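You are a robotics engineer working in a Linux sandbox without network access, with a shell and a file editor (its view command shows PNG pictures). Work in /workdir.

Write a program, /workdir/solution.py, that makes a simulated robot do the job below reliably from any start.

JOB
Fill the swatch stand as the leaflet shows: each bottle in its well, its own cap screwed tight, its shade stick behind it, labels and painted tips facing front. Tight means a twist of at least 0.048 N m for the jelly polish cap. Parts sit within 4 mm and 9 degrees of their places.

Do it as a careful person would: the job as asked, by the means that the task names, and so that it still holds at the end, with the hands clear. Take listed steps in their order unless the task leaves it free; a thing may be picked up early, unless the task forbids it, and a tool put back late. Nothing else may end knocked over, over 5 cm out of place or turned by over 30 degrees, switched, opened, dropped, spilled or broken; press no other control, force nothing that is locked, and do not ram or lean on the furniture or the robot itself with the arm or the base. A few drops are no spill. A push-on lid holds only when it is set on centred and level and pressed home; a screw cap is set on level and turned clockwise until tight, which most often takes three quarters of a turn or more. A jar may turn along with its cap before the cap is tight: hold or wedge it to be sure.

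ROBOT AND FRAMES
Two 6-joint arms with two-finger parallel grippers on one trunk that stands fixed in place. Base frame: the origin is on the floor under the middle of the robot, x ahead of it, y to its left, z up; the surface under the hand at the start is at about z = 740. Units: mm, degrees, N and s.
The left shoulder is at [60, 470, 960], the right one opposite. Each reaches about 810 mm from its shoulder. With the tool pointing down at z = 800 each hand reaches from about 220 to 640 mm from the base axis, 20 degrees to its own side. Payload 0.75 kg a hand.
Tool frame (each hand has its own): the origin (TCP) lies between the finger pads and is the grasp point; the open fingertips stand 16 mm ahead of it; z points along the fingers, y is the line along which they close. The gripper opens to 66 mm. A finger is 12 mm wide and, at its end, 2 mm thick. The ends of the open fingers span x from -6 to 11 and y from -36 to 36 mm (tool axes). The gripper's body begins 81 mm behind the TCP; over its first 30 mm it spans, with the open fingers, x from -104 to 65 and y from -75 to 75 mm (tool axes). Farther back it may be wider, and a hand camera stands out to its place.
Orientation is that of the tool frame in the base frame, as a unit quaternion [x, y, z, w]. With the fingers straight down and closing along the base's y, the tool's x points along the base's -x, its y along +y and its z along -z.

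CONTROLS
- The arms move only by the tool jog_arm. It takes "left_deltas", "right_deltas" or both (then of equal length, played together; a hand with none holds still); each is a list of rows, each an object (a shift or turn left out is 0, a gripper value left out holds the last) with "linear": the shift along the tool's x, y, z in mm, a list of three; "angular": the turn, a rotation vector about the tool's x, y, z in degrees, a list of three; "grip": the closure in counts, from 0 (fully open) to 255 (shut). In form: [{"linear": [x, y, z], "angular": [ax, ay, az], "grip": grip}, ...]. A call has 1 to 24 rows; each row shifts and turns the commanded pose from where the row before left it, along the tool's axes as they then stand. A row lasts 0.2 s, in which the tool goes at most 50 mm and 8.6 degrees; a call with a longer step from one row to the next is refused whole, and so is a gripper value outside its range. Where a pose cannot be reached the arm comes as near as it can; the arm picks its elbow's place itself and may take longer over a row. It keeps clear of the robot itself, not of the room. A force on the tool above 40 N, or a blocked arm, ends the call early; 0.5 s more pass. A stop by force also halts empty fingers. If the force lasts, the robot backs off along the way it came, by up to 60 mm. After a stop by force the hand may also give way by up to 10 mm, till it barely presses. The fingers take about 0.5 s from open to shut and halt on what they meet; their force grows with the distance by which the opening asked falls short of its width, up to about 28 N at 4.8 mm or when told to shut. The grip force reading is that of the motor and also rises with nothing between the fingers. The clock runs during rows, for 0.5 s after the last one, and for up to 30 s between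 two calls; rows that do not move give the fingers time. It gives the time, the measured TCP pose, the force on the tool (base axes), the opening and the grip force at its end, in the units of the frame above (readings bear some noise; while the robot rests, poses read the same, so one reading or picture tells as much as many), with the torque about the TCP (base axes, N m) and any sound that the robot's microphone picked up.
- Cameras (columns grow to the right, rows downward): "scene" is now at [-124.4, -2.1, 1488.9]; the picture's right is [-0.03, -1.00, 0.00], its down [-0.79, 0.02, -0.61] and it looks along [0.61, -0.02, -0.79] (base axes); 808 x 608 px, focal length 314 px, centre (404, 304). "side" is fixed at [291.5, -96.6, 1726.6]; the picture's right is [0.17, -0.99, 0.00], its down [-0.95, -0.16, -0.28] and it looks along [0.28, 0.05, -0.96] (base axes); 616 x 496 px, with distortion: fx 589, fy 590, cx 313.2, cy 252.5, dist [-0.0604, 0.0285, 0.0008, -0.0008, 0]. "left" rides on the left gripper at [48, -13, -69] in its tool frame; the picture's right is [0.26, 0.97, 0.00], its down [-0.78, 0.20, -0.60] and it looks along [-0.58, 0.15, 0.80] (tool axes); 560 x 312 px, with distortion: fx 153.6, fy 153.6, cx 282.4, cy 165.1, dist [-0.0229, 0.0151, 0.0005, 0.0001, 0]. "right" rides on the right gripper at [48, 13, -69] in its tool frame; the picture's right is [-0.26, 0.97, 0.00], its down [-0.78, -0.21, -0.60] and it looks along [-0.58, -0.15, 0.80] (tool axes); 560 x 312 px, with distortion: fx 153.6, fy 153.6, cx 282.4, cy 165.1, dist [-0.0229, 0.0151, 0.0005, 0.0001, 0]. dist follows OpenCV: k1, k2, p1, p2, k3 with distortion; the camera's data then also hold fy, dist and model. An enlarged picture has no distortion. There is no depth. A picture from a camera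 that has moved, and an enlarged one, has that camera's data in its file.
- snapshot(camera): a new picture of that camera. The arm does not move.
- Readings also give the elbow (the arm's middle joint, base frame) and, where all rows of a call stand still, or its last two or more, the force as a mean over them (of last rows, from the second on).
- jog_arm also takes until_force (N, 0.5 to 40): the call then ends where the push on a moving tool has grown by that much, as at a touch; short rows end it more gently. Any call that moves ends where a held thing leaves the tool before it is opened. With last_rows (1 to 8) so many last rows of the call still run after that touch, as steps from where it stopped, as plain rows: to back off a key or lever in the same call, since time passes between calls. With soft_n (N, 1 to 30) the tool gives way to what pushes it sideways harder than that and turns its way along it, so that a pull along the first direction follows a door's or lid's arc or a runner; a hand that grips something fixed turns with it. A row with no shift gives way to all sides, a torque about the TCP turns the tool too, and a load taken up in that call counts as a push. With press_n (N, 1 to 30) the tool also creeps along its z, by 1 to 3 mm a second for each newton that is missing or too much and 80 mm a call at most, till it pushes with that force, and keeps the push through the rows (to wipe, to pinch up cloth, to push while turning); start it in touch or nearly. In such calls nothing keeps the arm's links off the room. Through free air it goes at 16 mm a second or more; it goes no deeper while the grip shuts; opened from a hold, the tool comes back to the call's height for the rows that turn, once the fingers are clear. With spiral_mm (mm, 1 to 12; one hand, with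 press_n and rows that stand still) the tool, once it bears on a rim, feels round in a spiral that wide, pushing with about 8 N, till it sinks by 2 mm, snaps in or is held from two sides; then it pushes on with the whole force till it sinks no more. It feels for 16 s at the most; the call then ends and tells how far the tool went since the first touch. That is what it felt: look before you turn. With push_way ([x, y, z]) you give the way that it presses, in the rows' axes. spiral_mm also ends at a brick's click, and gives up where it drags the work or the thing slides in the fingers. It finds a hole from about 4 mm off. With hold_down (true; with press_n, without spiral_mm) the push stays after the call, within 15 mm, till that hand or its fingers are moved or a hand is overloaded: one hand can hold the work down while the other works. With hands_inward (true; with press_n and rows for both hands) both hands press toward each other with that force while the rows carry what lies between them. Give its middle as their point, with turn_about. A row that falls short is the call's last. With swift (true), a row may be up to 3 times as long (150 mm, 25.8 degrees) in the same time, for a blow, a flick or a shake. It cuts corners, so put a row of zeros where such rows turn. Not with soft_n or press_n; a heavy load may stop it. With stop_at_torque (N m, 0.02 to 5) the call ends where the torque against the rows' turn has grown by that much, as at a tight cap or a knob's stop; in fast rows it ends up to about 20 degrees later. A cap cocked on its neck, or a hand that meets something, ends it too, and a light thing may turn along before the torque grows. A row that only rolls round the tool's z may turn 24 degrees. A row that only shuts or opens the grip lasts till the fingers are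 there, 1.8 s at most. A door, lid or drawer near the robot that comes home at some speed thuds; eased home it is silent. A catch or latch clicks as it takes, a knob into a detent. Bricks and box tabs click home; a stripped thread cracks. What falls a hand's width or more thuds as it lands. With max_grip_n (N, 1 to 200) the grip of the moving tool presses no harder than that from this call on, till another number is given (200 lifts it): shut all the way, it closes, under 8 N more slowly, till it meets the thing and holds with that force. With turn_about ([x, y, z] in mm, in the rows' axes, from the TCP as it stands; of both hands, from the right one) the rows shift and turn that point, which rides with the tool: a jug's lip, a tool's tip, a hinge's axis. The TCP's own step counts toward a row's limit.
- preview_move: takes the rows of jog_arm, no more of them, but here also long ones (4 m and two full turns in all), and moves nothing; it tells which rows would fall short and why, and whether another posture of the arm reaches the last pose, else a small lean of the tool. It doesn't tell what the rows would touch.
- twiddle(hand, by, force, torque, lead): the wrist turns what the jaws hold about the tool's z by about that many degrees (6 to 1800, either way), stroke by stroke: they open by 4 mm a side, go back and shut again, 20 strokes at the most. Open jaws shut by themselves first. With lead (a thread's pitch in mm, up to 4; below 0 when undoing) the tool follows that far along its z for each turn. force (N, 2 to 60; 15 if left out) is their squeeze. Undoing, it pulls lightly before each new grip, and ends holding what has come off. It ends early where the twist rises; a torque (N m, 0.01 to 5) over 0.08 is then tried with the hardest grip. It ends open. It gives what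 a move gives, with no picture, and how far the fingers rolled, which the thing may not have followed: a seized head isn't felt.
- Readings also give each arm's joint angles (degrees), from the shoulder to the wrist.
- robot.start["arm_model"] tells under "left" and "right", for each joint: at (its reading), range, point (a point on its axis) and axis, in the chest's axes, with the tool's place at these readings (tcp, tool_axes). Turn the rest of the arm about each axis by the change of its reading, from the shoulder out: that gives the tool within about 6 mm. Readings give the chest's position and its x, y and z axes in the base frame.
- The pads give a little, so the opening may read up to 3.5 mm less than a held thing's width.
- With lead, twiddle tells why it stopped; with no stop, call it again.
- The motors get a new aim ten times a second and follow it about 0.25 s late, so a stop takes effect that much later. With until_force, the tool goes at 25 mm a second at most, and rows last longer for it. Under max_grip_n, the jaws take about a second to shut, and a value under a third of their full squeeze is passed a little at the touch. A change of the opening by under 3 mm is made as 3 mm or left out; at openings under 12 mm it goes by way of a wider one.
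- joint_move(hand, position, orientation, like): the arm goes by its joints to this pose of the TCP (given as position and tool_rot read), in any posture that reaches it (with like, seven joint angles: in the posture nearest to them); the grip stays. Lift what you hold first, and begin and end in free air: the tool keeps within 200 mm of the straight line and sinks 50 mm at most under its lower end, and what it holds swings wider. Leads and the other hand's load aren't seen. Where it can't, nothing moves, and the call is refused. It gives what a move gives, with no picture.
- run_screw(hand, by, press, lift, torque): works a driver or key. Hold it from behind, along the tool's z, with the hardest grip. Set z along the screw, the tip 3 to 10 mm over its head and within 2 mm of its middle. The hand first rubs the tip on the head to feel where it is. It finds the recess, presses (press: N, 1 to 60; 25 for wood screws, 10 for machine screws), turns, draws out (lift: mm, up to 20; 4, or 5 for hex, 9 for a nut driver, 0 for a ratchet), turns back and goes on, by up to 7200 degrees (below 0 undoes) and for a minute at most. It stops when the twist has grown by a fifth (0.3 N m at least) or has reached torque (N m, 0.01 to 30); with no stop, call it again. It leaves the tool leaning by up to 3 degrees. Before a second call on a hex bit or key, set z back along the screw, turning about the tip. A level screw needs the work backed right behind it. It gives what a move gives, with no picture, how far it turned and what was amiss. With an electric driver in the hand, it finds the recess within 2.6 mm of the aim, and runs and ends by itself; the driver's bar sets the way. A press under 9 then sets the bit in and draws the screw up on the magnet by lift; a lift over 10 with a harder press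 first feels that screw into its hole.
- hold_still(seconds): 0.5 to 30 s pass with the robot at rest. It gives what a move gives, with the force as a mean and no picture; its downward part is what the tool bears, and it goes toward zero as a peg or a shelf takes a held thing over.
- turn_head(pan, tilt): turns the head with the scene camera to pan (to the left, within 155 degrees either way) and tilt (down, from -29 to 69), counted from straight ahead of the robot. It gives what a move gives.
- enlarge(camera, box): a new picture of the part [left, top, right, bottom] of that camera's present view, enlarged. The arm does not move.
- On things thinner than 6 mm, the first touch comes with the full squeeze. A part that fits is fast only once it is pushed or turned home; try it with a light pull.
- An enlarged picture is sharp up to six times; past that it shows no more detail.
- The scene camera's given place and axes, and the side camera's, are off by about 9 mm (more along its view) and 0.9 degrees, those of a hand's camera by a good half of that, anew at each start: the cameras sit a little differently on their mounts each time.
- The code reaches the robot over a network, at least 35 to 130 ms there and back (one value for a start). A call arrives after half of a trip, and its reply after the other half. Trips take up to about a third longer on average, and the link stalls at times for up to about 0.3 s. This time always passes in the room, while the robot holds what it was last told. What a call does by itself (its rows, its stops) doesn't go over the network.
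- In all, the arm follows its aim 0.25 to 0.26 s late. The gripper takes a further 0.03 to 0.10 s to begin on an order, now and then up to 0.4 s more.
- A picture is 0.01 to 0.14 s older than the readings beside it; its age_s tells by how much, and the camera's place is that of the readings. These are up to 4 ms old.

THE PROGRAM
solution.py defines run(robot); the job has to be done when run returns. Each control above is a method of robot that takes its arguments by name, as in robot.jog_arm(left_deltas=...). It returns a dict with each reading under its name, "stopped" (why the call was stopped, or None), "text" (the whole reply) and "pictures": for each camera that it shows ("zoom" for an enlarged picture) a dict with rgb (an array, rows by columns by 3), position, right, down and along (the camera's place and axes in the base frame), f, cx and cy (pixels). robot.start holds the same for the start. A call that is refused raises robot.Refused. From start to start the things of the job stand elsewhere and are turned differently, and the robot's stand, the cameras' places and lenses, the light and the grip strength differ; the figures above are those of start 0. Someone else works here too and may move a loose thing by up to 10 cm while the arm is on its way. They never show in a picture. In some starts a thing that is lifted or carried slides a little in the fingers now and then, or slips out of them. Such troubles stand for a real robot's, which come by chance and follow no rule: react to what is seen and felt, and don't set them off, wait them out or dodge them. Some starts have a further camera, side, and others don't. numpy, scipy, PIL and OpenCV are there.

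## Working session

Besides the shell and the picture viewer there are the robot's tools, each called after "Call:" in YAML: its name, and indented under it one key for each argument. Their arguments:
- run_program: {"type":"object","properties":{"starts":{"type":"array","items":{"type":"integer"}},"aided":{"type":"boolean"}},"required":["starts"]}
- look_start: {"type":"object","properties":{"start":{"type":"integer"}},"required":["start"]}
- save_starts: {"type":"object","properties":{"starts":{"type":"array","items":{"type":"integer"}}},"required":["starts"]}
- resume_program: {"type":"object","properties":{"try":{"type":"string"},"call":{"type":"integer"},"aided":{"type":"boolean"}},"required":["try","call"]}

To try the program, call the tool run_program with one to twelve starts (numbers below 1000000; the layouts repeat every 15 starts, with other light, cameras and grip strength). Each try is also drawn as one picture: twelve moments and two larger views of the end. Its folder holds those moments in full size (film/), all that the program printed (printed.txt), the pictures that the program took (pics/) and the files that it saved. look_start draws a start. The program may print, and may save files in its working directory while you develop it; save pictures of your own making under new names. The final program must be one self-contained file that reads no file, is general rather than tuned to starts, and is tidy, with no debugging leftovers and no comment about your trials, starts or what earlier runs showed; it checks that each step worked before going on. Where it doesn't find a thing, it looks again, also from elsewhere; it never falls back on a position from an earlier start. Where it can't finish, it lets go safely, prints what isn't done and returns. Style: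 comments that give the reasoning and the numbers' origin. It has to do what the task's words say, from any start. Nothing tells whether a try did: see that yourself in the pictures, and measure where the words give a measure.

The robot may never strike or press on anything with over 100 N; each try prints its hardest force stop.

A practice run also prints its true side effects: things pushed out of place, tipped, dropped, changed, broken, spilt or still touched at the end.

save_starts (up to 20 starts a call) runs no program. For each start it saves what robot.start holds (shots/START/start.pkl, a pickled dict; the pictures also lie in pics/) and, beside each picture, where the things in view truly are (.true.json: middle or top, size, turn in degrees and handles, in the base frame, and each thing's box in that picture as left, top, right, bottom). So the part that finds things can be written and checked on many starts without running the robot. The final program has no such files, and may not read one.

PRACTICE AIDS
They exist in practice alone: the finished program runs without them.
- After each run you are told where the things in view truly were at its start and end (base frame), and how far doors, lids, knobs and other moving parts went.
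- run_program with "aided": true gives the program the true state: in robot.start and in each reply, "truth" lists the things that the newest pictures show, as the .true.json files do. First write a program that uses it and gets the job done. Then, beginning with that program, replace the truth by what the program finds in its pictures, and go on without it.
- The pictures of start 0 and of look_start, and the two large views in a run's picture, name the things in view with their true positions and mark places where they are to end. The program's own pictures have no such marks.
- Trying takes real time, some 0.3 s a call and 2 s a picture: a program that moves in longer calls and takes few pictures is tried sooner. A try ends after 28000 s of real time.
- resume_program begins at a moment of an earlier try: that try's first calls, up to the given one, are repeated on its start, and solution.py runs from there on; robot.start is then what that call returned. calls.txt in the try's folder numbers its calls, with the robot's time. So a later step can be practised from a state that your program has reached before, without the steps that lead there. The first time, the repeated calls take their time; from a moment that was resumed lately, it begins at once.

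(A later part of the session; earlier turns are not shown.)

View /workdir/start0/pics/000_scene.png

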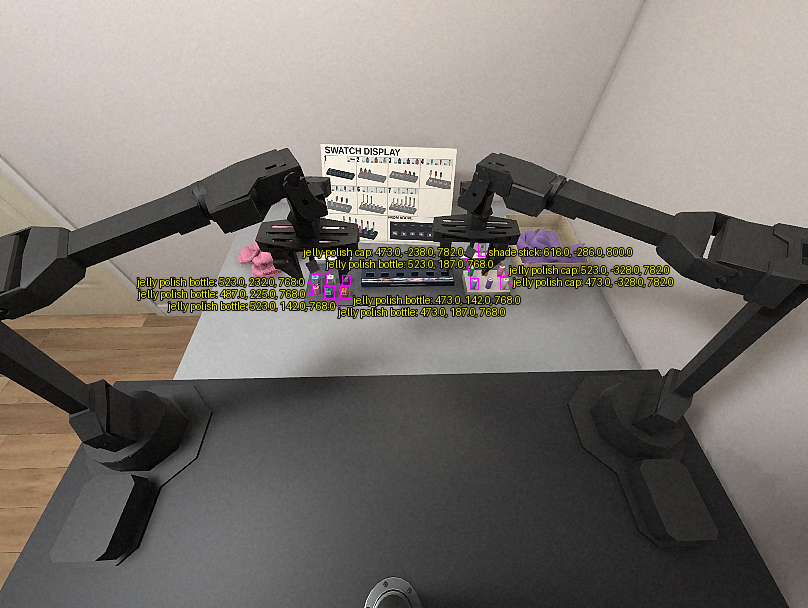

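```bash
cd /workdir; ls; wc src/*.py; cat src/a_geom.py src/b_model.py
```

```text
dev
pics
runs
shots
solution.py
src
src_old016
src_old032
src_old035
start0
  260  1189 10177 src/a_geom.py
  267  1978 14173 src/b_model.py
  241  1547 12707 src/c_vision.py
  243  1538 12539 src/d_arm.py
  384  2476 21005 src/e_world.py
   78   570  4305 src/f_plan.py
  389  2038 17895 src/g_work.py
 1862 11336 92801 total
import math
from collections import namedtuple
from functools import cached_property
from itertools import product

import cv2
import numpy as np
from scipy.ndimage import gaussian_filter1d
from scipy.spatial import ConvexHull
from scipy.spatial.distance import cdist
from scipy.spatial.transform import Rotation

# --------------------------------------------------------------------------------------
# Poses: 4 x 4 matrices, in mm and degrees
# --------------------------------------------------------------------------------------
X, Y, Z = np.eye(3)
HERE = np.eye(4)
RAD = math.pi / 180


def turn(vector):
    """The rotation matrix of a rotation vector."""
    return cv2.Rodrigues(np.asarray(vector, float) * RAD)[0]


def turn_of(matrix):
    """The rotation vector of a rotation matrix (or of a pose)."""
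    return Rotation.from_matrix(matrix[:3, :3]).as_rotvec() / RAD


def pose(rotation=np.eye(3), position=(0, 0, 0)):
    result = np.eye(4)
    result[:3, :3], result[:3, 3] = rotation, position
    return result


def shift(vector):
    return pose(position=vector)


def above(frame, height):
    return shift(height * Z) @ frame


def inverse(frame):
    return pose(frame[:3, :3].T, -frame[:3, :3].T @ frame[:3, 3])


def apply(frame, points):
    return np.asarray(points) @ frame[:3, :3].T + frame[:3, 3]


def unit(vectors):
    return vectors / (np.linalg.norm(vectors, axis=-1, keepdims=True) + 1e-12)


def motion(twist, pivot):
    """The motion that turns about pivot by twist[:3] and then shifts by twist[3:]."""
    rotation = turn(twist[:3])
    return pose(rotation, pivot + twist[3:] - rotation @ pivot)


def twist_between(start, end, point=(0, 0, 0)):
    """Turn from one pose to another, and the shift of a point that rides with them."""
    return np.r_[turn_of(end @ inverse(start)), apply(end, point) - apply(start, point)]


def between(start, end, share):
    return motion(share * twist_between(start, end), start[:3, 3]) @ start


def repivot(old, new):
    """The matrix that turns a small twist about one pivot into the same twist about another."""
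    result = np.eye(6)
    result[3:, :3] = np.cross(np.eye(3), new - old).T * RAD
    return result


def spread(turns, shifts, axes=np.eye(3)):
    """The covariance of a twist, from standard deviations about and along the given axes."""
    both = np.kron(np.eye(2), axes)
    return both @ np.diag(np.r_[turns * np.ones(3), shifts * np.ones(3)] ** 2) @ both.T


def yaw_of(frame):
    return math.atan2(frame[1, 0], frame[0, 0]) / RAD


def hand_pose(position, yaw=0, tilt=0):
    """Fingers down, swung forward by tilt, then turned about the vertical by yaw."""
    return pose(turn(yaw * Z) @ turn((180 - tilt) * Y), position)


# --------------------------------------------------------------------------------------
# Shapes: everything is made of convex solids
# --------------------------------------------------------------------------------------
class Solid:
    """A convex solid, with its planes and with marks along its edges.

    step is the way in which the colour changes from the solid to what lies beside it in a
    picture (zero where that isn't known).
    """

    def __init__(self, corners, step=(0, 0, 0), spacing=1.5):
        self.corners = np.array(corners, float)
        self.step = unit(np.array(step, float))
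        hull = ConvexHull(self.corners)
        self.planes = np.unique(hull.equations.round(4), axis=0)
        self.middle = (self.corners.min(0) + self.corners.max(0)) / 2
        self.radius = np.linalg.norm(self.corners - self.middle, axis=1).max()
        marks, left_over = [], spacing / 2
        for face, others in enumerate(hull.neighbors):
            for k, other in enumerate(others):
                normals = hull.equations[[face, other], :3]
                if other > face and normals[0] @ normals[1] < 0.9999:
                    a, b = self.corners[np.delete(hull.simplices[face], k)]
                    length = np.linalg.norm(b - a)
                    marks += [[a + (b - a) * s / length, (b - a) / length, *normals]
                              for s in np.arange(left_over, length, spacing)]
                    left_over = (left_over - length) % spacing
        self.marks = np.array(marks)    # point, direction and the two faces' normals
        self.points = np.vstack([self.corners, self.marks[::math.ceil(4 / spacing), 0]])

    def outline(self, eye):
        """The marks that lie on the outline as seen from eye: point, direction, outward."""
        facing = ((self.marks[:, :1] - eye) * self.marks[:, 2:]).sum(2)
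        marks = self.marks[facing[:, 0] * facing[:, 1] < 0]
        return np.stack([marks[:, 0], marks[:, 1], unit(marks[:, 2] + marks[:, 3]),
                         np.tile(self.step, (len(marks), 1))], 1)

    def distance(self, points):
        """How far the points lie outside (never more than the true distance)."""
        return (points @ self.planes[:, :3].T + self.planes[:, 3]).max(-1)

    def hides(self, eye, points, reach=1.0):
        """Whether the sight lines to the points, lengthened by reach, cut the solid."""
        near = self.planes[:, :3] @ eye + self.planes[:, 3] + 0.1
        rate = (points - eye) @ self.planes[:, :3].T
        rate[abs(rate) < 1e-9] = 1e-9
        crossing = -near / rate
        return (np.where(rate < 0, crossing, 0).max(1).clip(0)
                < np.where(rate > 0, crossing, reach).min(1).clip(None, reach))


def box(xs, ys, zs, **more):
    return Solid([(x, y, z) for x in xs for y in ys for z in zs], **more)


def ring(radius, z, sides=24):
    angles = np.arange(sides) * 2 * math.pi / sides
    return np.c_[radius * np.cos(angles), radius * np.sin(angles), np.full(sides, z)]


def rounded(half_x, half_y, radius, z):
    """The corners of a level rectangle with rounded corners."""
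    angles = np.linspace(0, math.pi / 2, 4)
    return np.array([(sx * (half_x - radius + radius * math.cos(a)),
                      sy * (half_y - radius + radius * math.sin(a)), z)
                     for sx in (1, -1) for sy in (1, -1) for a in angles])


def grid(xs, ys, zs):
    return np.array(list(product(xs, ys, zs)), float)


def gap(movers, fixed, least=25):
    """The least distance between two lists of (solid, pose); below zero where they overlap."""
    middles = np.array([apply(frame, solid.middle) for solid, frame in fixed])
    radii = np.array([solid.radius for solid, _ in fixed])
    for solid, frame in movers:
        apart = np.linalg.norm(middles - apply(frame, solid.middle), axis=1) - radii - solid.radius
        for k in np.flatnonzero(apart < least):
            other, relative = fixed[k][0], inverse(fixed[k][1]) @ frame
            distance = other.distance(apply(relative, solid.points)).min()
            if distance < least + 20:       # else no edge of the other can come nearer
                least = min(least, distance, solid.distance(apply(inverse(relative), other.points)).min())
    return least


# --------------------------------------------------------------------------------------
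# Bodies: everything whose pose is learnt from pictures
# --------------------------------------------------------------------------------------
class Belief:
    """The poses of all bodies and the covariance of all their errors, as one Kalman filter.

    A picture only shows how a body lies to a camera. Whether it was the body, the hand or the
    arm's joints that were off is decided by how sure each of them was.
    """
    pose = HERE     # it bears the bodies that stand on their own

    def __init__(self):
        self.belief, self.bodies, self.doubt = self, [], np.zeros((0, 0))

    def rates(self, pivot):
        return np.zeros((6, len(self.doubt)))

    def refresh(self):
        for body in self.bodies:
            body.refresh()

    def correct(self, change):
        for body in self.bodies:
            body.correct(change[body.span])
        self.refresh()

    def save(self):
        return self.doubt.copy(), [(body.bearer, body.place) for body in self.bodies]

    def restore(self, saved):
        self.doubt = saved[0].copy()
        for body, state in zip(self.bodies, saved[1]):
            body.bearer, body.place = state
        self.refresh()


class Body:
    """It rides at a place on its bearer, and has six of the belief's unknowns: a twist in its own
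    frame. Without a bearer its pose is not known."""
    solids, middle = [], np.zeros(3)

    def __init__(self, bearer, place=HERE):
        self.belief, self.bearer, self.place = bearer.belief, bearer, place
        self.span = slice(len(self.belief.doubt), len(self.belief.doubt) + 6)
        self.belief.doubt = np.pad(self.belief.doubt, (0, 6))
        self.belief.bodies.append(self)
        self.refresh()

    @property
    def shapes(self):
        return [(solid, self.pose) for solid in self.solids] if self.bearer else []

    def refresh(self):
        self.pose = self.bearer.pose @ self.place if self.bearer else None

    def correct(self, change):
        self.place = self.place @ pose(turn(change[:3]), change[3:])

    def own_rates(self, pivot):
        return repivot(self.pose[:3, 3], pivot) @ np.kron(np.eye(2), self.pose[:3, :3])

    def rates(self, pivot):
        """Its twist about pivot for a unit change of each of the belief's unknowns."""
        rates = self.bearer.rates(pivot)
        rates[:, self.span] = self.own_rates(pivot)
        return rates

    def loosen(self, doubt, pivot=None):
        """Add to the doubt of its place the covariance of a twist about pivot, or about its middle."""
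        back = np.linalg.inv(self.own_rates(apply(self.pose, self.middle) if pivot is None else pivot))
        self.belief.doubt[self.span, self.span] += back @ doubt @ back.T

    def scale_doubt(self, factor):
        self.belief.doubt[self.span] *= factor
        self.belief.doubt[:, self.span] *= factor

    def move_to(self, bearer, frame=HERE):
        """Give it a new bearer and pose, as yet without doubt."""
        self.bearer, self.place = bearer, inverse(bearer.pose) @ frame if bearer else HERE
        self.scale_doubt(0)
        self.belief.refresh()


# --------------------------------------------------------------------------------------
# The kit, measured in enlarged pictures. All work is done in the frame in which the kit is
# first seen: its origin is the middle of the row of wells on the stand's top, x points to the
# back, y to the left.
# --------------------------------------------------------------------------------------
NAMES = ('01 Snow', '02 Coral', '03 Ice', '04 Blush', '05 Dusk', '06 Reef')
COLOURS = np.array([(235, 232, 228), (225, 100, 45), (115, 170, 220),
                    (220, 115, 160), (115, 60, 175), (25, 140, 120)], float)
# The colours less their grey. Beside a coloured part its hue fades; beside a white one any
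# edge counts.
HUES = unit(COLOURS - COLOURS.mean(1, keepdims=True)) * (np.arange(6) > 0)[:, None]
LIGHTER, DARKER = np.ones(3), -np.ones(3)
TABLE_Z, MAT_Z, MAT_FRONT = -32.0, -24.0, -95.0
WELLS = [np.array([0, 46 * (2.5 - i), 0]) for i in range(6)]
SLOTS = [well + 44.7 * X for well in WELLS]
LEAFLET = box((145, 3000), (-2000, 2000), (TABLE_Z, 330), spacing=2000)     # it stands somewhere in here
PLATFORM = box((-300, 230), (-700, 700), (600, 850), spacing=500)       # the robot's, in the base frame


def patch(middle, half_x, half_y, step, spacing):
    """A flat rectangle on the stand's top."""
    return box(middle[0] + np.array([-half_x, half_x]), middle[1] + np.array([-half_y, half_y]),
               (0, 0.02), step=step, spacing=spacing)


def sliding(angle, distance):
    """The doubt of a thing that may have slid on a level top."""
    return spread((0, 0, angle), (distance, distance, 0))


class Block(Body):
    """A box that bears things, with patches on its top. All but the table lie loose."""

    def __init__(self, bearer, solid, patches=()):
        super().__init__(bearer)
        self.solids, self.patches = [solid], list(patches)
        self.middle, self.top = solid.middle, solid.corners[:, 2].max()

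    def marks(self, view, screens):
        return visible_marks(view, self.solids + self.patches, self.pose, screens)

    def is_under(self, point):
        return self.solids[0].distance(np.r_[apply(inverse(self.pose), point)[:2], self.middle[2]]) < 0


class Kit:
    def __init__(self, belief):
        self.table = Block(belief, box((-400, 400), (-900, 900), (TABLE_Z - 50, TABLE_Z), spacing=500))
        self.mat = Block(belief, box((MAT_FRONT, 124.7), (-309.7, 309.7), (TABLE_Z, MAT_Z), step=LIGHTER, spacing=6))
        bars = [patch(well - 26.2 * X, 1.75, 18.95, (50, 60, 80) - colour, 3) for well, colour in zip(WELLS, COLOURS)]
        holes = ([patch(well, 8.7, 11.75, LIGHTER, 3) for well in WELLS]
                 + [patch(slot, 1.65, 5.75, LIGHTER, 2) for slot in SLOTS])
        self.stand = Block(self.mat, box((-30.4, 60.85), (-141.8, 141.8), (MAT_Z, 0), spacing=4), bars + holes)
        self.rack = Block(self.mat, box((-78, 7.9), (-298.2, -172.4), (MAT_Z, 5.7), step=DARKER, spacing=3))
        self.holders = [Block(self.mat, box((74.8, 96.6), (side * 178.4, side * 298), (MAT_Z, -5.2),
                                            step=DARKER, spacing=3)) for side in (1, -1)]
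        self.loose = [self.mat, self.stand, self.rack] + self.holders
        self.blocks = [self.table] + self.loose

    def block_under(self, point):
        return max((block for block in self.blocks if block.is_under(point)),
                   key=lambda block: block.top, default=self.table)


# --------------------------------------------------------------------------------------
# The hand, in the tool's frame
# --------------------------------------------------------------------------------------
def finger(side, sections, **more):
    """A finger of the shut hand, from cross-sections (z, x from, x to, y from, y to)."""
    return Solid([(x, side * y, z) for z, x0, x1, y0, y1 in sections
                  for x in (x0, x1) for y in (y0, y1)], **more)


# The fingers are wedges that lean inward, so they pinch with their ends.
WEDGE = ((16, -0.3, 9.7, -0.1, 1.55), (-20, -14.1, 15.9, 3.5, 17.6))
PINCH = np.array([4.7, 0, 16])      # the middle between their ends
FINGER_ENDS = {side: finger(side, WEDGE, step=LIGHTER, spacing=1) for side in (1, -1)}
FINGER_ROOTS = {side: finger(side, (WEDGE[1], (-45, -25, 30, 6.5, 26), (-81, -30, 32, 10, 26)), spacing=6)
                for side in (1, -1)}
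PALM = [box((-30, 30), (-75, 75), (-160, -81), spacing=12),      # rail and motor
        box((34, 65), (-27, 27), (-100, -62), spacing=6),        # camera
        box((-104, -30), (-30, 30), (-150, -81), spacing=12)]    # bracket


def finger_shapes(frame, opening, *sets):
    return [(fingers[side], frame @ shift(side * opening / 2 * Y)) for fingers in sets for side in (1, -1)]


def hand_shapes(frame, opening):
    return finger_shapes(frame, opening, FINGER_ENDS, FINGER_ROOTS) + [(solid, frame) for solid in PALM]


def grasp_of(height, yaw, tilt, depth=2):
    """The tool's pose in a part's frame with the fingers' ends depth mm past the part's axis."""
    return hand_pose(height * Z, yaw, tilt) @ shift(depth * Z - PINCH)


# --------------------------------------------------------------------------------------
# The parts. A part's z runs up its axis and its front faces -x.
# --------------------------------------------------------------------------------------
Grasp = namedtuple('Grasp', 'tool width cost final')    # final: the part can be set into its goal so


class Part(Body):
    """What each kind of part tells of itself:

    solids    its shape; the last two have its colour
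    middle    its centre of mass; painted is the middle of its colour
    printed   points on its number, and the way in which that faces
    stickers  where it may be white, whichever way it is turned
    rests     the turns in which it can lie or stand on a level top, the usual one first
    seats     (block, place) of the holes in which it may stand, its goal first; play is the
              doubt of its pose in one
    grasps    with a positive tilt the camera is on the side of its foot
    entries   (a point of it, the height of the mouth that this has to enter at its goal, how
              widely it may be rocked there without swinging in the fingers)
    tolerance how well it is lined up over such a mouth in x and y: half of what the mouth allows
    stages    (place on the mat, cost) where it can be put down for a new grip
    lift      how far it has to rise to be well clear of a seat
    """
    spins = [HERE]      # turns that leave it as it is
    stickers = []

    def __init__(self, kit, shade):
        super().__init__(kit.table)
        self.move_to(None)
        self.kit, self.shade, self.name = kit, shade, f'{type(self).__name__.lower()} {NAMES[shade]}'
        self.last_grasp, self.failed_grasps, self.final_grip = None, [], False

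    @property
    def seat_poses(self):
        return [block.pose @ place for block, place in self.seats]

    @property
    def goal(self):
        return self.seat_poses[0]

    @property
    def at_rest(self):
        return isinstance(self.bearer, Block)

    def marks(self, view, screens):
        return visible_marks(view, self.solids, self.pose, screens, True)

    def resting(self, rotation, point, over, level):
        """Its pose when it rests on a level top with a point of it over a place."""
        lowest = min((solid.corners @ rotation[2]).min() for solid in self.solids)
        return pose(rotation, np.r_[over[:2] - (rotation @ point)[:2], level - lowest])

    def fits_seat(self, frame, seat):
        """Whether a pose is one in a seat. There it can't be more than a little out of true."""
        miss = inverse(seat) @ frame
        askew = min(np.linalg.norm(turn_of(miss @ spin)) for spin in self.spins)
        return askew < 15 and np.linalg.norm(miss[:3, 3] * (1, 1, 0.6)) < 4

    def is_at(self, seat):
        return self.at_rest and self.fits_seat(self.pose, seat)

    def lay(self, frame, slack=1.0):
        """Take it to be at rest at about this pose: in a seat, or else on whatever is under it."""
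        for (block, _), seat in zip(self.seats, self.seat_poses):
            if self.fits_seat(frame, seat):
                self.move_to(block, seat)
                return self.loosen(self.play, seat[:3, 3])
        over, rotation = apply(frame, self.middle), frame[:3, :3]
        up = max(((rest @ spin[:3, :3])[2] for rest in self.rests for spin in self.spins), key=rotation[2].dot)
        level = Rotation.align_vectors([Z], [rotation @ up])[0].as_matrix() @ rotation
        block = self.kit.block_under(over)
        self.move_to(block, self.resting(level, self.middle, over, block.top))
        self.loosen(spread((0.5, 0.5, 7), (3, 3, 0.4)) * slack ** 2)


class Bottle(Part):
    """Body and neck; the origin is under its foot."""
    middle, painted, lift = 16 * Z, 18 * Z, 28
    printed = grid([-8], np.arange(-5, 5.1, 0.5), np.arange(16, 26.1, 0.5)), -X
    stickers = [box((side * 7.8, side * 8), (-7.5, 7.5), (9, 26), spacing=9) for side in (1, -1)]
    rests = [np.eye(3), turn(90 * Y), turn(-90 * Y), turn(90 * X), turn(-90 * X)]
    play = spread((1, 1, 4), (0.7, 0.7, 0.3))
    grasps = [Grasp(grasp_of(21, yaw, tilt), 16 if yaw % 180 else 22, yaw % 180 / 60 + abs(tilt - 36) / 60,
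                    yaw == 0 and 20 <= tilt <= 60)
              for yaw in (0, 90, 180, 270)
              for tilt in (-90, -70, -55, -25, 0, 12, 20, 28, 36, 44, 52, 60, 75, 90, 110)]
    entries, tolerance = [(0 * Z, 0, 1.5)], np.array([0.9, 0.9])

    def __init__(self, kit, shade):
        super().__init__(kit, shade)
        levels = ((2.2, 0), (0.7, 0.9), (0, 2.6), (0, 28.3), (0.8, 30.1), (2.6, 30.9))
        body = [rounded(8 - inset, 11.1 - inset, 3.9 - 0.7 * inset, z) for inset, z in levels]
        self.solids = [Solid(np.vstack(corners), -HUES[shade])
                       for corners in (body, [ring(5.15, 30.5), ring(5.15, 39.8)])]
        self.seats = [(kit.stand, shift(WELLS[shade] - 13 * Z))]

    def stages(self, middle):
        return [(pose(turn(yaw * Z), (x, middle + y, z)), cost)
                for x, z, cost in ((-66, MAT_Z, 0), (-130, TABLE_Z, 0.6), (-180, TABLE_Z, 1))
                for y in (-120, -60, -30, 0, 30, 60, 120) for yaw in range(0, 360, 15)]


class Cap(Part):
    """Body and brush; the origin is the middle of its rim."""
    middle, painted, lift = 15 * Z, 15 * Z, 36
    printed = grid(np.arange(-4, 4.1, 0.5), np.arange(-4, 4.1, 0.5), [34.3]), Z
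    stickers = [Solid(np.vstack([ring(6.6, 34.2), ring(6.6, 34.3)]), spacing=9)]
    rests = [turn(90 * Y), turn(180 * Y)]
    spins = [pose(turn(angle * Z)) for angle in range(0, 360, 15)]
    play = spread((1.5, 1.5, 0.1), (1.2, 1.2, 1.5))
    grasps = [Grasp(grasp_of(21, 0, tilt), 16.4, abs(tilt - 32) / 60, 12 <= tilt <= 65)
              for tilt in (-90, -70, -55, 0, 12, 20, 28, 36, 44, 52, 58, 65, 75, 90, 110, 130)]
    entries, tolerance = [(-24 * Z, 27, 0), (0 * Z, 27, 1.3)], np.array([0.7, 0.7])

    def __init__(self, kit, shade, bottle):
        super().__init__(kit, shade)
        self.solids = [Solid(np.vstack(corners), -HUES[shade]) for corners in (
            [ring(8.2, 0), ring(8.2, 33.7), ring(7.6, 34.3)], [ring(1.5, 0.4, 8), ring(1.5, -24, 8)])]
        # Set on, its rim is at 22; tight, at 18.
        self.seats = [(kit.stand, shift(WELLS[shade] + 20 * Z))] + [
            (kit.rack, shift(hole)) for hole in grid((-60.5, -10.5), (-190, -235, -280), [kit.rack.top])]
        self.bottle = bottle

    @property
    def goal(self):
        """It follows the bottle's neck, since the bottle has play in its well."""
        seat = self.seat_poses[0]
        if self.bottle.is_at(self.bottle.goal):
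            seat[:2, 3] = apply(self.bottle.pose, 40 * Z)[:2]
        return seat

    def stages(self, middle):
        """It can only be laid on its side, where it may roll, so these are dear."""
        return [(self.resting(turn(yaw * Z) @ self.rests[0], self.middle, np.array([-170, middle + y]), TABLE_Z), 4)
                for y in (-150, 0, 150) for yaw in range(0, 360, 30)]


class Stick(Part):
    """A clear blade and the two halves of an arched, painted tip; the origin is under its foot."""
    middle, painted, lift = 47 * Z, 88 * Z, 28
    printed = grid([-0.7], np.arange(-4, 4.1, 0.4), np.arange(51, 63.1, 0.4)), -X
    rests = [turn(90 * Y), turn(-90 * Y)]
    play = spread((1.2, 1.5, 3), (0.6, 0.5, 0.4))
    # Held any higher, its foot is out of the camera's view.
    grasps = [Grasp(grasp_of(69, 0, tilt, 4), 10.3, abs(tilt - 40) / 40, tilt <= 68)
              for tilt in (28, 36, 44, 50, 56, 62, 68, 75)]
    entries, tolerance = [(0 * Z, 0, 0)], np.array([0.45, 0.9])

    def __init__(self, kit, shade):
        super().__init__(kit, shade)
        # Only the foot and the tip show where it is lengthwise, so they get the most marks.
        blade = [Solid([(x, side * y, z) for x in (-0.7, 0.7) for side in (1, -1) for y, z in edge], spacing=spacing)
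                 for edge, spacing in ((((3.7, 0), (5.15, 1.6), (5.15, 5)), 0.6),
                                       (((5.15, 2), (5.15, 73.5), (2.5, 78)), 2))]
        arch = ((-1.5, -0.3, 75.9), (-1.2, 2, 76.2), (-0.1, 4.2, 77.4), (0.9, 5.45, 79.3))
        halves = [[(x + d, side * y, z) for x, y, low in arch for d in (0, 0.5) for z in (low, 100)]
                  for side in (1, -1)]
        self.solids = blade + [Solid(half, -HUES[shade], 0.8) for half in halves]
        # In the holders the sticks lean forward by their play.
        self.seats = [(kit.stand, shift(SLOTS[shade] - 18 * Z))] + [
            (holder, pose(turn(-2.3 * Y), (84.3, side * y, -21.6)))
            for holder, side in zip(kit.holders, (1, -1)) for y in (195, 238, 281)]

    def stages(self, middle):
        """It is laid face up on the mat with its upper part over the front edge, where the
        fingers can reach round it. Its centre of mass stays 11 mm inside of that edge."""
        return [(pose(turn(yaw * Z) @ self.rests[0], (MAT_FRONT, middle + y, MAT_Z + 0.7)) @ shift(-58 * Z), 0)
                for y in range(-60, 61, 15) for yaw in (145, 155, 165, 195, 205, 215)]
```

```bash
cd /workdir; cat src/g_work.py
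```

```text
# --------------------------------------------------------------------------------------
# The work
# --------------------------------------------------------------------------------------
CARRYING_GRIP = 24
# The pads slip on a cap at about 0.0075 N m for each newton of grip, so this grip tightens it to
# some twice what is asked, and to no more. A cap is taken as tight at half as much again as the
# 0.048 N m asked, which covers the noise of the reading.
TURNING_GRIP, TIGHT = 16, 0.072
# Where to aim, in tolerances, when a part misses its hole.
SEEKING = np.array([(0, 0), (0, 0), (-2, 0), (2, 0), (0, 0), (0, 1.5), (0, -1.5), (-4, 0), (4, 0)])


def way_out(tool):
    """The direction in which a hand comes and goes: back and up."""
    return unit(1.5 * Z - tool[:3, 2])


def backed(tool, distance):
    return shift(distance * way_out(tool)) @ tool


class Job:
    def __init__(self, robot):
        self.robot, self.world = robot, World(robot)
        self.arms, self.kit, self.finished = self.world.arms, self.world.kit, set()

    # ---- getting about
    def room(self, arm, tool):
        """The gap between a hand with its load and all else."""
        movers = hand_shapes(tool, arm.hand.opening)
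        if arm.load:
            movers += [(solid, tool @ arm.load.place) for solid in arm.load.solids]
        return gap(movers, self.world.obstacles() + self.world.fences())

    def travel(self, arm, end):
        """Swing to a tool pose, rising on the way as far as is needed to clear everything."""
        def raised(joints, height):
            tool = arm.tool_at(joints)
            tool = above(tool, max(height - tool[2, 3], 0))
            back = unit((apply(arm.base.pose, shoulder_of(arm.side)) - tool[:3, 3]) * (1, 1, 0))
            pulled = [arm.joints_for(shift(pull * back) @ tool) for pull in range(0, 130, 10)]
            return next((j for j in pulled if j[2] > min(joints[2], 35) - 1), pulled[-1]).clip(LOWEST, HIGHEST)

        def shortfall(stops):
            """How far the way falls short of a gap that widens to 18 mm away from its ends."""
            tools = [arm.tool_at(a + share * (b - a)) for a, b in zip([arm.joints] + stops, stops)
                     for share in np.linspace(0, 1, 2 + int(abs(b - a).max() / 3))]
            ends = [(tool[:3, 3], self.room(arm, tool)) for tool in (tools[0], tools[-1])]
            return max(min(18, *(room + 0.2 * np.linalg.norm(tool[:3, 3] - point) for point, room in ends))
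                       - self.room(arm, tool) for tool in tools)

        end, best = arm.joints_for(end).clip(LOWEST, HIGHEST), (np.inf, None)
        for height in (None, 80, 110, 140, 180, 220):
            stops = [end]
            if height:
                stops = [raised(joints, height) for joints in (arm.joints, end)
                         if arm.tool_at(joints)[2, 3] < height] + stops
            best = min(best, (shortfall(stops), stops), key=lambda way: way[0])
            if best[0] < 1.5:
                break
        arm.swing(*best[1])

    def park(self, but=None):
        """Take the arms aside, out of each other's way and of the head's view."""
        for arm in self.arms:
            if arm is not but and abs(arm.joints - arm.parked).max() > 8:
                self.travel(arm, arm.tool_at(arm.parked))
                arm.hand.loosen(spread(2, 5))       # so far from the working postures it misreads otherwise

    def look_round(self):
        self.park()
        self.world.survey()

    def begin(self):
        """Find everything, and learn from a few postures over the kit how the arms misread."""
        for arm in self.arms:
            arm.wake()
        for pan, tilt in ((0, 48), (8, 54), (-8, 42), (25, 48), (-25, 48)):
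            self.robot.turn_head(pan=pan, tilt=tilt)
            if self.world.find_kit():
                break
        else:
            raise Trouble('the kit is not in sight')
        self.world.survey()
        for arm in self.arms:
            for y in (250, 150, 330):
                self.travel(arm, arm.base.pose @ hand_pose((310, arm.side * y, 875), 0, -15))
                if self.world.calibrate_camera(arm):
                    break
            for x, y, z, yaw, tilt in ((-70, 110, 140, 0, 10), (-40, 70, 110, 0, 35),
                                       (-60, 130, 100, -35, 25), (-40, 220, 110, 10, 20)):
                self.travel(arm, hand_pose((x, arm.side * y, z), arm.side * yaw, tilt))
                self.world.hand_view(arm)
            self.park()

    # ---- taking and putting
    def take(self, part):
        """Take a part and lift it clear; or return at once if a closer look changes the plan."""
        arm, frame, grasp, _ = next_step(self.world, part)
        planned, tool, part.last_grasp = part.pose, inverse(part.pose) @ frame @ grasp.tool, grasp
        self.park(but=arm)
        arm.open_to(grasp.width + SLACK)
        self.travel(arm, backed(part.pose @ tool, 48))
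        self.world.watch(part, arm, True)
        if np.linalg.norm(twist_between(planned, part.pose, part.middle) * (0.6, 0.6, 0.6, 1, 1, 1)) > 12:
            return
        arm.run_up(backed(part.pose @ tool, 20), PINCH, 22 * way_out(arm.tool))
        self.world.watch(part, arm)
        for _ in range(3):
            arm.run_up(part.pose @ tool, PINCH, 16 * way_out(arm.tool))
            self.world.choose(self.world.track(part, self.world.hand_view(arm, part)))     # the fingers may shade it
            if np.linalg.norm(twist_between(arm.tool, part.pose @ tool, PINCH)[3:] * (1, 1, 0.6)) < 1.5:
                break
        arm.shut(CARRYING_GRIP)
        if not grasp.width - 4 < arm.hand.opening < grasp.width + 2.5:
            raise Trouble(f'the fingers shut to {arm.hand.opening:.0f} mm on {part.name}, not to {grasp.width:.0f}')
        self.disturb(part.bearer)
        part.move_to(arm.hand, part.pose)
        part.loosen(spread(*TAKEN, arm.tool[:3, :3]), apply(arm.tool, PINCH))
        part.final_grip = grasp.final
        self.finished.discard(part)
        arm.line(above(arm.tool, part.lift), 4)
        self.world.watch_load(arm)

    def disturb(self, block):
        """A block that has been pushed on may have slid."""
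        if block in self.kit.loose[1:]:
            block.loosen(sliding(0.25, 0.8))

    def release(self, arm, frame):
        arm.load.lay(frame)
        arm.open_to(arm.hand.opening + SLACK)

    def lower(self, arm, frame, stride=3.0):
        """Bring the load to a pose. Where it meets something, each mm too far presses with 0.7 N."""
        arm.line(frame @ inverse(arm.load.place), stride)

    def hover(self, arm, frame, point, tolerance, tries):
        """Bring the load to a pose in free air, with most care for one point of it."""
        place = arm.load.place
        arm.settle(frame @ inverse(place), apply(place, point), 14 * Z, tolerance, tries)

    def enter(self, arm, spin, point, mouth, rocking):
        """Lead a point of the load into the mouth of its goal: line it up just over that, and sink."""
        def height():
            return apply(part.pose, point)[2] - mouth

        def over(aside, lift):
            goal = part.goal @ spin
            arc = arm.own_rates(apply(goal, point))[3:, 1]      # the way that it will sink
            return shift(np.r_[aside, mouth - apply(goal, point)[2]] + lift * arc / arc[2]) @ goal

        part = arm.load
        self.hover(arm, over((0, 0), 5), point, 99, 1)
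        self.world.watch_load(arm, True)
        for aside in SEEKING * part.tolerance:
            self.hover(arm, over(aside, 2.5), point, np.r_[part.tolerance, 4], 4)
            for depth, rock in ((4, 0), (6, rocking), (6, rocking)):
                if height() > -3.2 and (height() < -1 or rock or depth == 4):
                    arm.sink(apply(part.pose, point), height() + depth, rock)
            self.disturb(self.kit.stand)
            self.world.watch_load(arm, True)
            if height() < -2.8:
                return
            arm.sink(apply(part.pose, point), -7)
        raise Trouble(f'{part.name} does not go in')

    def insert(self, arm, spin):
        """Lead the load into its goal, mouth by mouth, and press it down."""
        part = arm.load
        for entry in part.entries:
            self.enter(arm, spin, *entry)
        for height in (-1, -4):
            if part.pose[2, 3] > part.goal[2, 3] + 2.5:
                self.lower(arm, above(part.goal @ spin, height), 2.5)
        if part.pose[2, 3] > part.goal[2, 3] + 6:
            raise Trouble(f'{part.name} does not go all the way down')

    def put(self, part):
        """Carry a held part to its goal or to a stage, let go, and see that it stays there."""
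        arm, target, _, final = next_step(self.world, part)
        spin = inverse(part.goal) @ target
        self.travel(arm, above(target, part.lift + 8 if final else 20) @ inverse(part.place))
        view = self.world.watch_load(arm, True)
        if final:
            if not view.shares.get(self.kit.stand):
                raise Trouble('the stand is not where it was thought to be')
            if isinstance(part, Cap):
                self.world.choose(self.world.track(part.bottle, view))
            self.insert(arm, spin)
            self.release(arm, part.goal)
            part.loosen(spread(0, (0, 0, 2)))
        else:
            for height, tries in ((7, 1), (3, 3)):
                self.hover(arm, above(target, height), part.middle, (2, 2, 3), tries)
                self.world.watch_load(arm, True)
            arm.sink(apply(part.pose, part.middle), (part.pose - target)[2, 3] + 2)
            self.release(arm, part.pose)
        arm.line(backed(arm.tool, 22))
        self.world.watch(part, arm)
        arm.line(backed(arm.tool, 26), 10)
        if part.is_at(part.goal) and part.pose[2, 3] < part.goal[2, 3] + 3 and not isinstance(part, Cap):
            self.finished.add(part)

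    def set_down(self, arm):
        """Leave a load that can't be brought to its place on the bare table."""
        part, spot = arm.load, apply(arm.base.pose, (350, arm.side * 150, 0))
        place = part.resting(part.pose[:3, :3], part.middle, spot, TABLE_Z)
        self.travel(arm, above(place, 25) @ inverse(part.place))
        self.lower(arm, place)
        self.release(arm, place)
        arm.line(backed(arm.tool, 45))

    def empty_hands(self):
        for arm in self.arms:
            if arm.load:
                self.attempt(self.set_down, arm)

    # ---- screwing
    def plan_strokes(self, cap):
        """The arm, the grasp and the first and last yaw of the best stroke of up to 120 degrees. A
        long one saves time, but one that strains the arm would drag the stand about."""
        others, best = self.world.obstacles(cap, cap.bottle) + self.world.fences(), (-np.inf,)
        yaws = np.arange(150, -151, -10)
        for arm, tilt in product(self.arms, (20, 28, 36, 44, 52)):
            grasp = grasp_of(21, 0, tilt)
            tools = [pose(turn(yaw * Z), cap.goal[:3, 3]) @ grasp for yaw in yaws]
            costs = [cost if cost < 5 and gap(hand_shapes(tool, 16.4 + SLACK), others, 8) > 5 else np.inf
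                     for tool, cost in zip(tools, strain(arm, np.array(tools)))]
            for first, steps in product(range(len(yaws) - 4), range(4, 13)):
                run = costs[first:first + steps + 1]
                merit = 10 * len(run) - tilt / 2 - 30 * max(run) - abs(yaws[first] - 5 * len(run)) / 20
                if merit > best[0]:
                    best = merit, arm, grasp, yaws[first], yaws[first + len(run) - 1]
        if len(best) == 1:
            raise Trouble(f'there is no room to turn {cap.name}')
        return best[1:]

    def twist(self, arm):
        """The torque with which a hand turns clockwise about the vertical. It is read about the
        tool's own axis, since only that joint has little friction."""
        torques = []
        for _ in range(3):
            arm.read(self.robot.hold_still(seconds=0.5))
            torques.append(arm.torque)
        return np.mean(torques, 0) @ arm.reading[:3, 2] / arm.reading[2, 2]

    def tighten(self, cap):
        """Turn a cap stroke by stroke till the fingers slip on it twice with enough torque.
        The well holds the bottle."""
        def tool(yaw, offset=0):
            return pose(turn(yaw * Z), cap.goal[:3, 3] + offset) @ grasp

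        def stroke(start, end, offsets):
            arm.follow([arm.joints_for(tool(start + share * (end - start), offsets(share)))
                        for share in eased(3 + int(abs(end - start) / 9))])

        def grip(yaw, force):
            arm.settle(tool(yaw), PINCH, 16 * Z, (1.2, 1.2, 2.5))
            arm.shut(force)
            if not 13 < arm.hand.opening < 18:
                raise Trouble(f'the fingers missed {cap.name}')

        def let_go():
            arm.open_to(16.4 + SLACK)
            self.disturb(self.kit.stand)
            cap.lay(cap.goal)
            bottle.lay(bottle.goal)
            bottle.loosen(sliding(8, 0))

        def bottle_yaw():
            """Look, with the fingers open round the cap or over it."""
            self.world.choose(self.world.track(bottle, self.world.watch(cap, arm)))
            return yaw_of(inverse(bottle.goal) @ bottle.pose)

        bottle = cap.bottle
        arm, grasp, first, last = self.plan_strokes(cap)
        self.park(but=arm)
        arm.open_to(16.4 + SLACK)
        self.travel(arm, tool(first, 30 * Z))
        firm = 0
        for turned in range(first - last, 1500, first - last):      # the thread has about a turn and a half
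            bottle_yaw()
            grip(first, TURNING_GRIP if turned < 900 else 28)
            # Aiming lower follows the thread. Aiming at where the stand first stood keeps it there.
            push = np.r_[(WELLS[cap.shade] - bottle.goal[:3, 3])[:2].clip(-2, 2), -1.5]
            stroke(first, last, lambda share: share * push)
            firm = firm + 1 if turned > 200 and self.twist(arm) > TIGHT else 0
            if firm == 2:
                break
            let_go()
            stroke(last, first, lambda share: 16 * min(5 * share, 1) * Z)
        else:
            raise Trouble(f'{cap.name} does not get tight')
        # The bottle has been turned to the end of its play in the well: turn it back to the middle.
        yaw, askew = last, -8
        for tries_left in (3, 2, 1, 0):
            stroke(yaw, yaw - askew, lambda share: 0)
            let_go()
            yaw, askew = yaw - askew, bottle_yaw()
            if abs(askew) < 3.5 or not tries_left:
                break
            grip(yaw, TURNING_GRIP)
        arm.line(above(arm.tool, 30))
        if abs(askew) > 7:
            raise Trouble(f'{bottle.name} does not face front')
        self.finished.add(cap)

    # ---- the whole
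    def done(self, part):
        return part.is_at(part.goal) and part in self.finished

    def hunt(self, part):
        """Look from above, with the hands' cameras, for a part that the head can't see."""
        for arm in self.arms:
            self.park(but=arm)
            for x, y in product((-30, -150), (330, 200, 70)):
                self.travel(arm, hand_pose((x, arm.base.pose[1, 3] + arm.side * y, 150), 0, 0))
                self.world.find([part], [self.world.hand_view(arm)])
                if part.bearer:
                    return
        raise Trouble(f'{part.name} is not in sight')

    def recover(self):
        """After a mishap: let go of nothing that is truly held, get clear, and look afresh."""
        for arm in self.arms:
            arm.jog([{}])
            if arm.load and arm.hand.opening < 5:
                arm.load.move_to(None)
            if not arm.load:
                arm.open_to(min(arm.hand.opening + SLACK, 36))
            if arm.tool[2, 3] < 130:
                arm.line(above(arm.tool, 40), 4)
        self.look_round()

    def advance(self, part):
        """Do the next step that a part needs."""
        if not part.bearer:
            self.hunt(part)
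        elif not part.at_rest:
            self.put(part)
        elif isinstance(part, Cap) and part.is_at(part.goal):
            self.tighten(part)
        else:
            self.take(part)

    def attempt(self, step, *arguments):
        """Do a step, and tell whether it worked; if not, recover from it."""
        for recovering in range(4):
            try:
                self.recover() if recovering else step(*arguments)
                return not recovering
            except Trouble as trouble:
                print(f'Trying again, since {trouble}.')
        raise Trouble('the arms do not get clear')

    def finish(self, part):
        """Bring a part to its place, and after a mishap try again from how things then are."""
        mishaps = 0
        for _ in range(24):
            if self.done(part) or mishaps > 4 or isinstance(part, Cap) and not self.done(part.bottle):
                break
            if not self.attempt(self.advance, part):
                mishaps += 1
                part.failed_grasps.append(part.last_grasp)      # the grip may be to blame
                part.final_grip &= mishaps % 2 == 1
        self.empty_hands()

    def work(self):
        """Bottles, then caps, then sticks; what fails is tried again after the rest."""
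        self.begin()
        for _ in range(3):
            for part in self.world.parts:
                self.finish(part)
            self.attempt(self.look_round)
            if all(map(self.done, self.world.parts)):
                break


def run(robot):
    job = Job(robot)
    try:
        job.work()
    except (Trouble, robot.Refused) as trouble:
        print(f'Stopped, since {trouble}.')
    left = [part.name for part in job.world.parts if not job.done(part)]
    print('Not done: ' + ', '.join(left) if left else 'The stand is filled and the caps are tight.')
```

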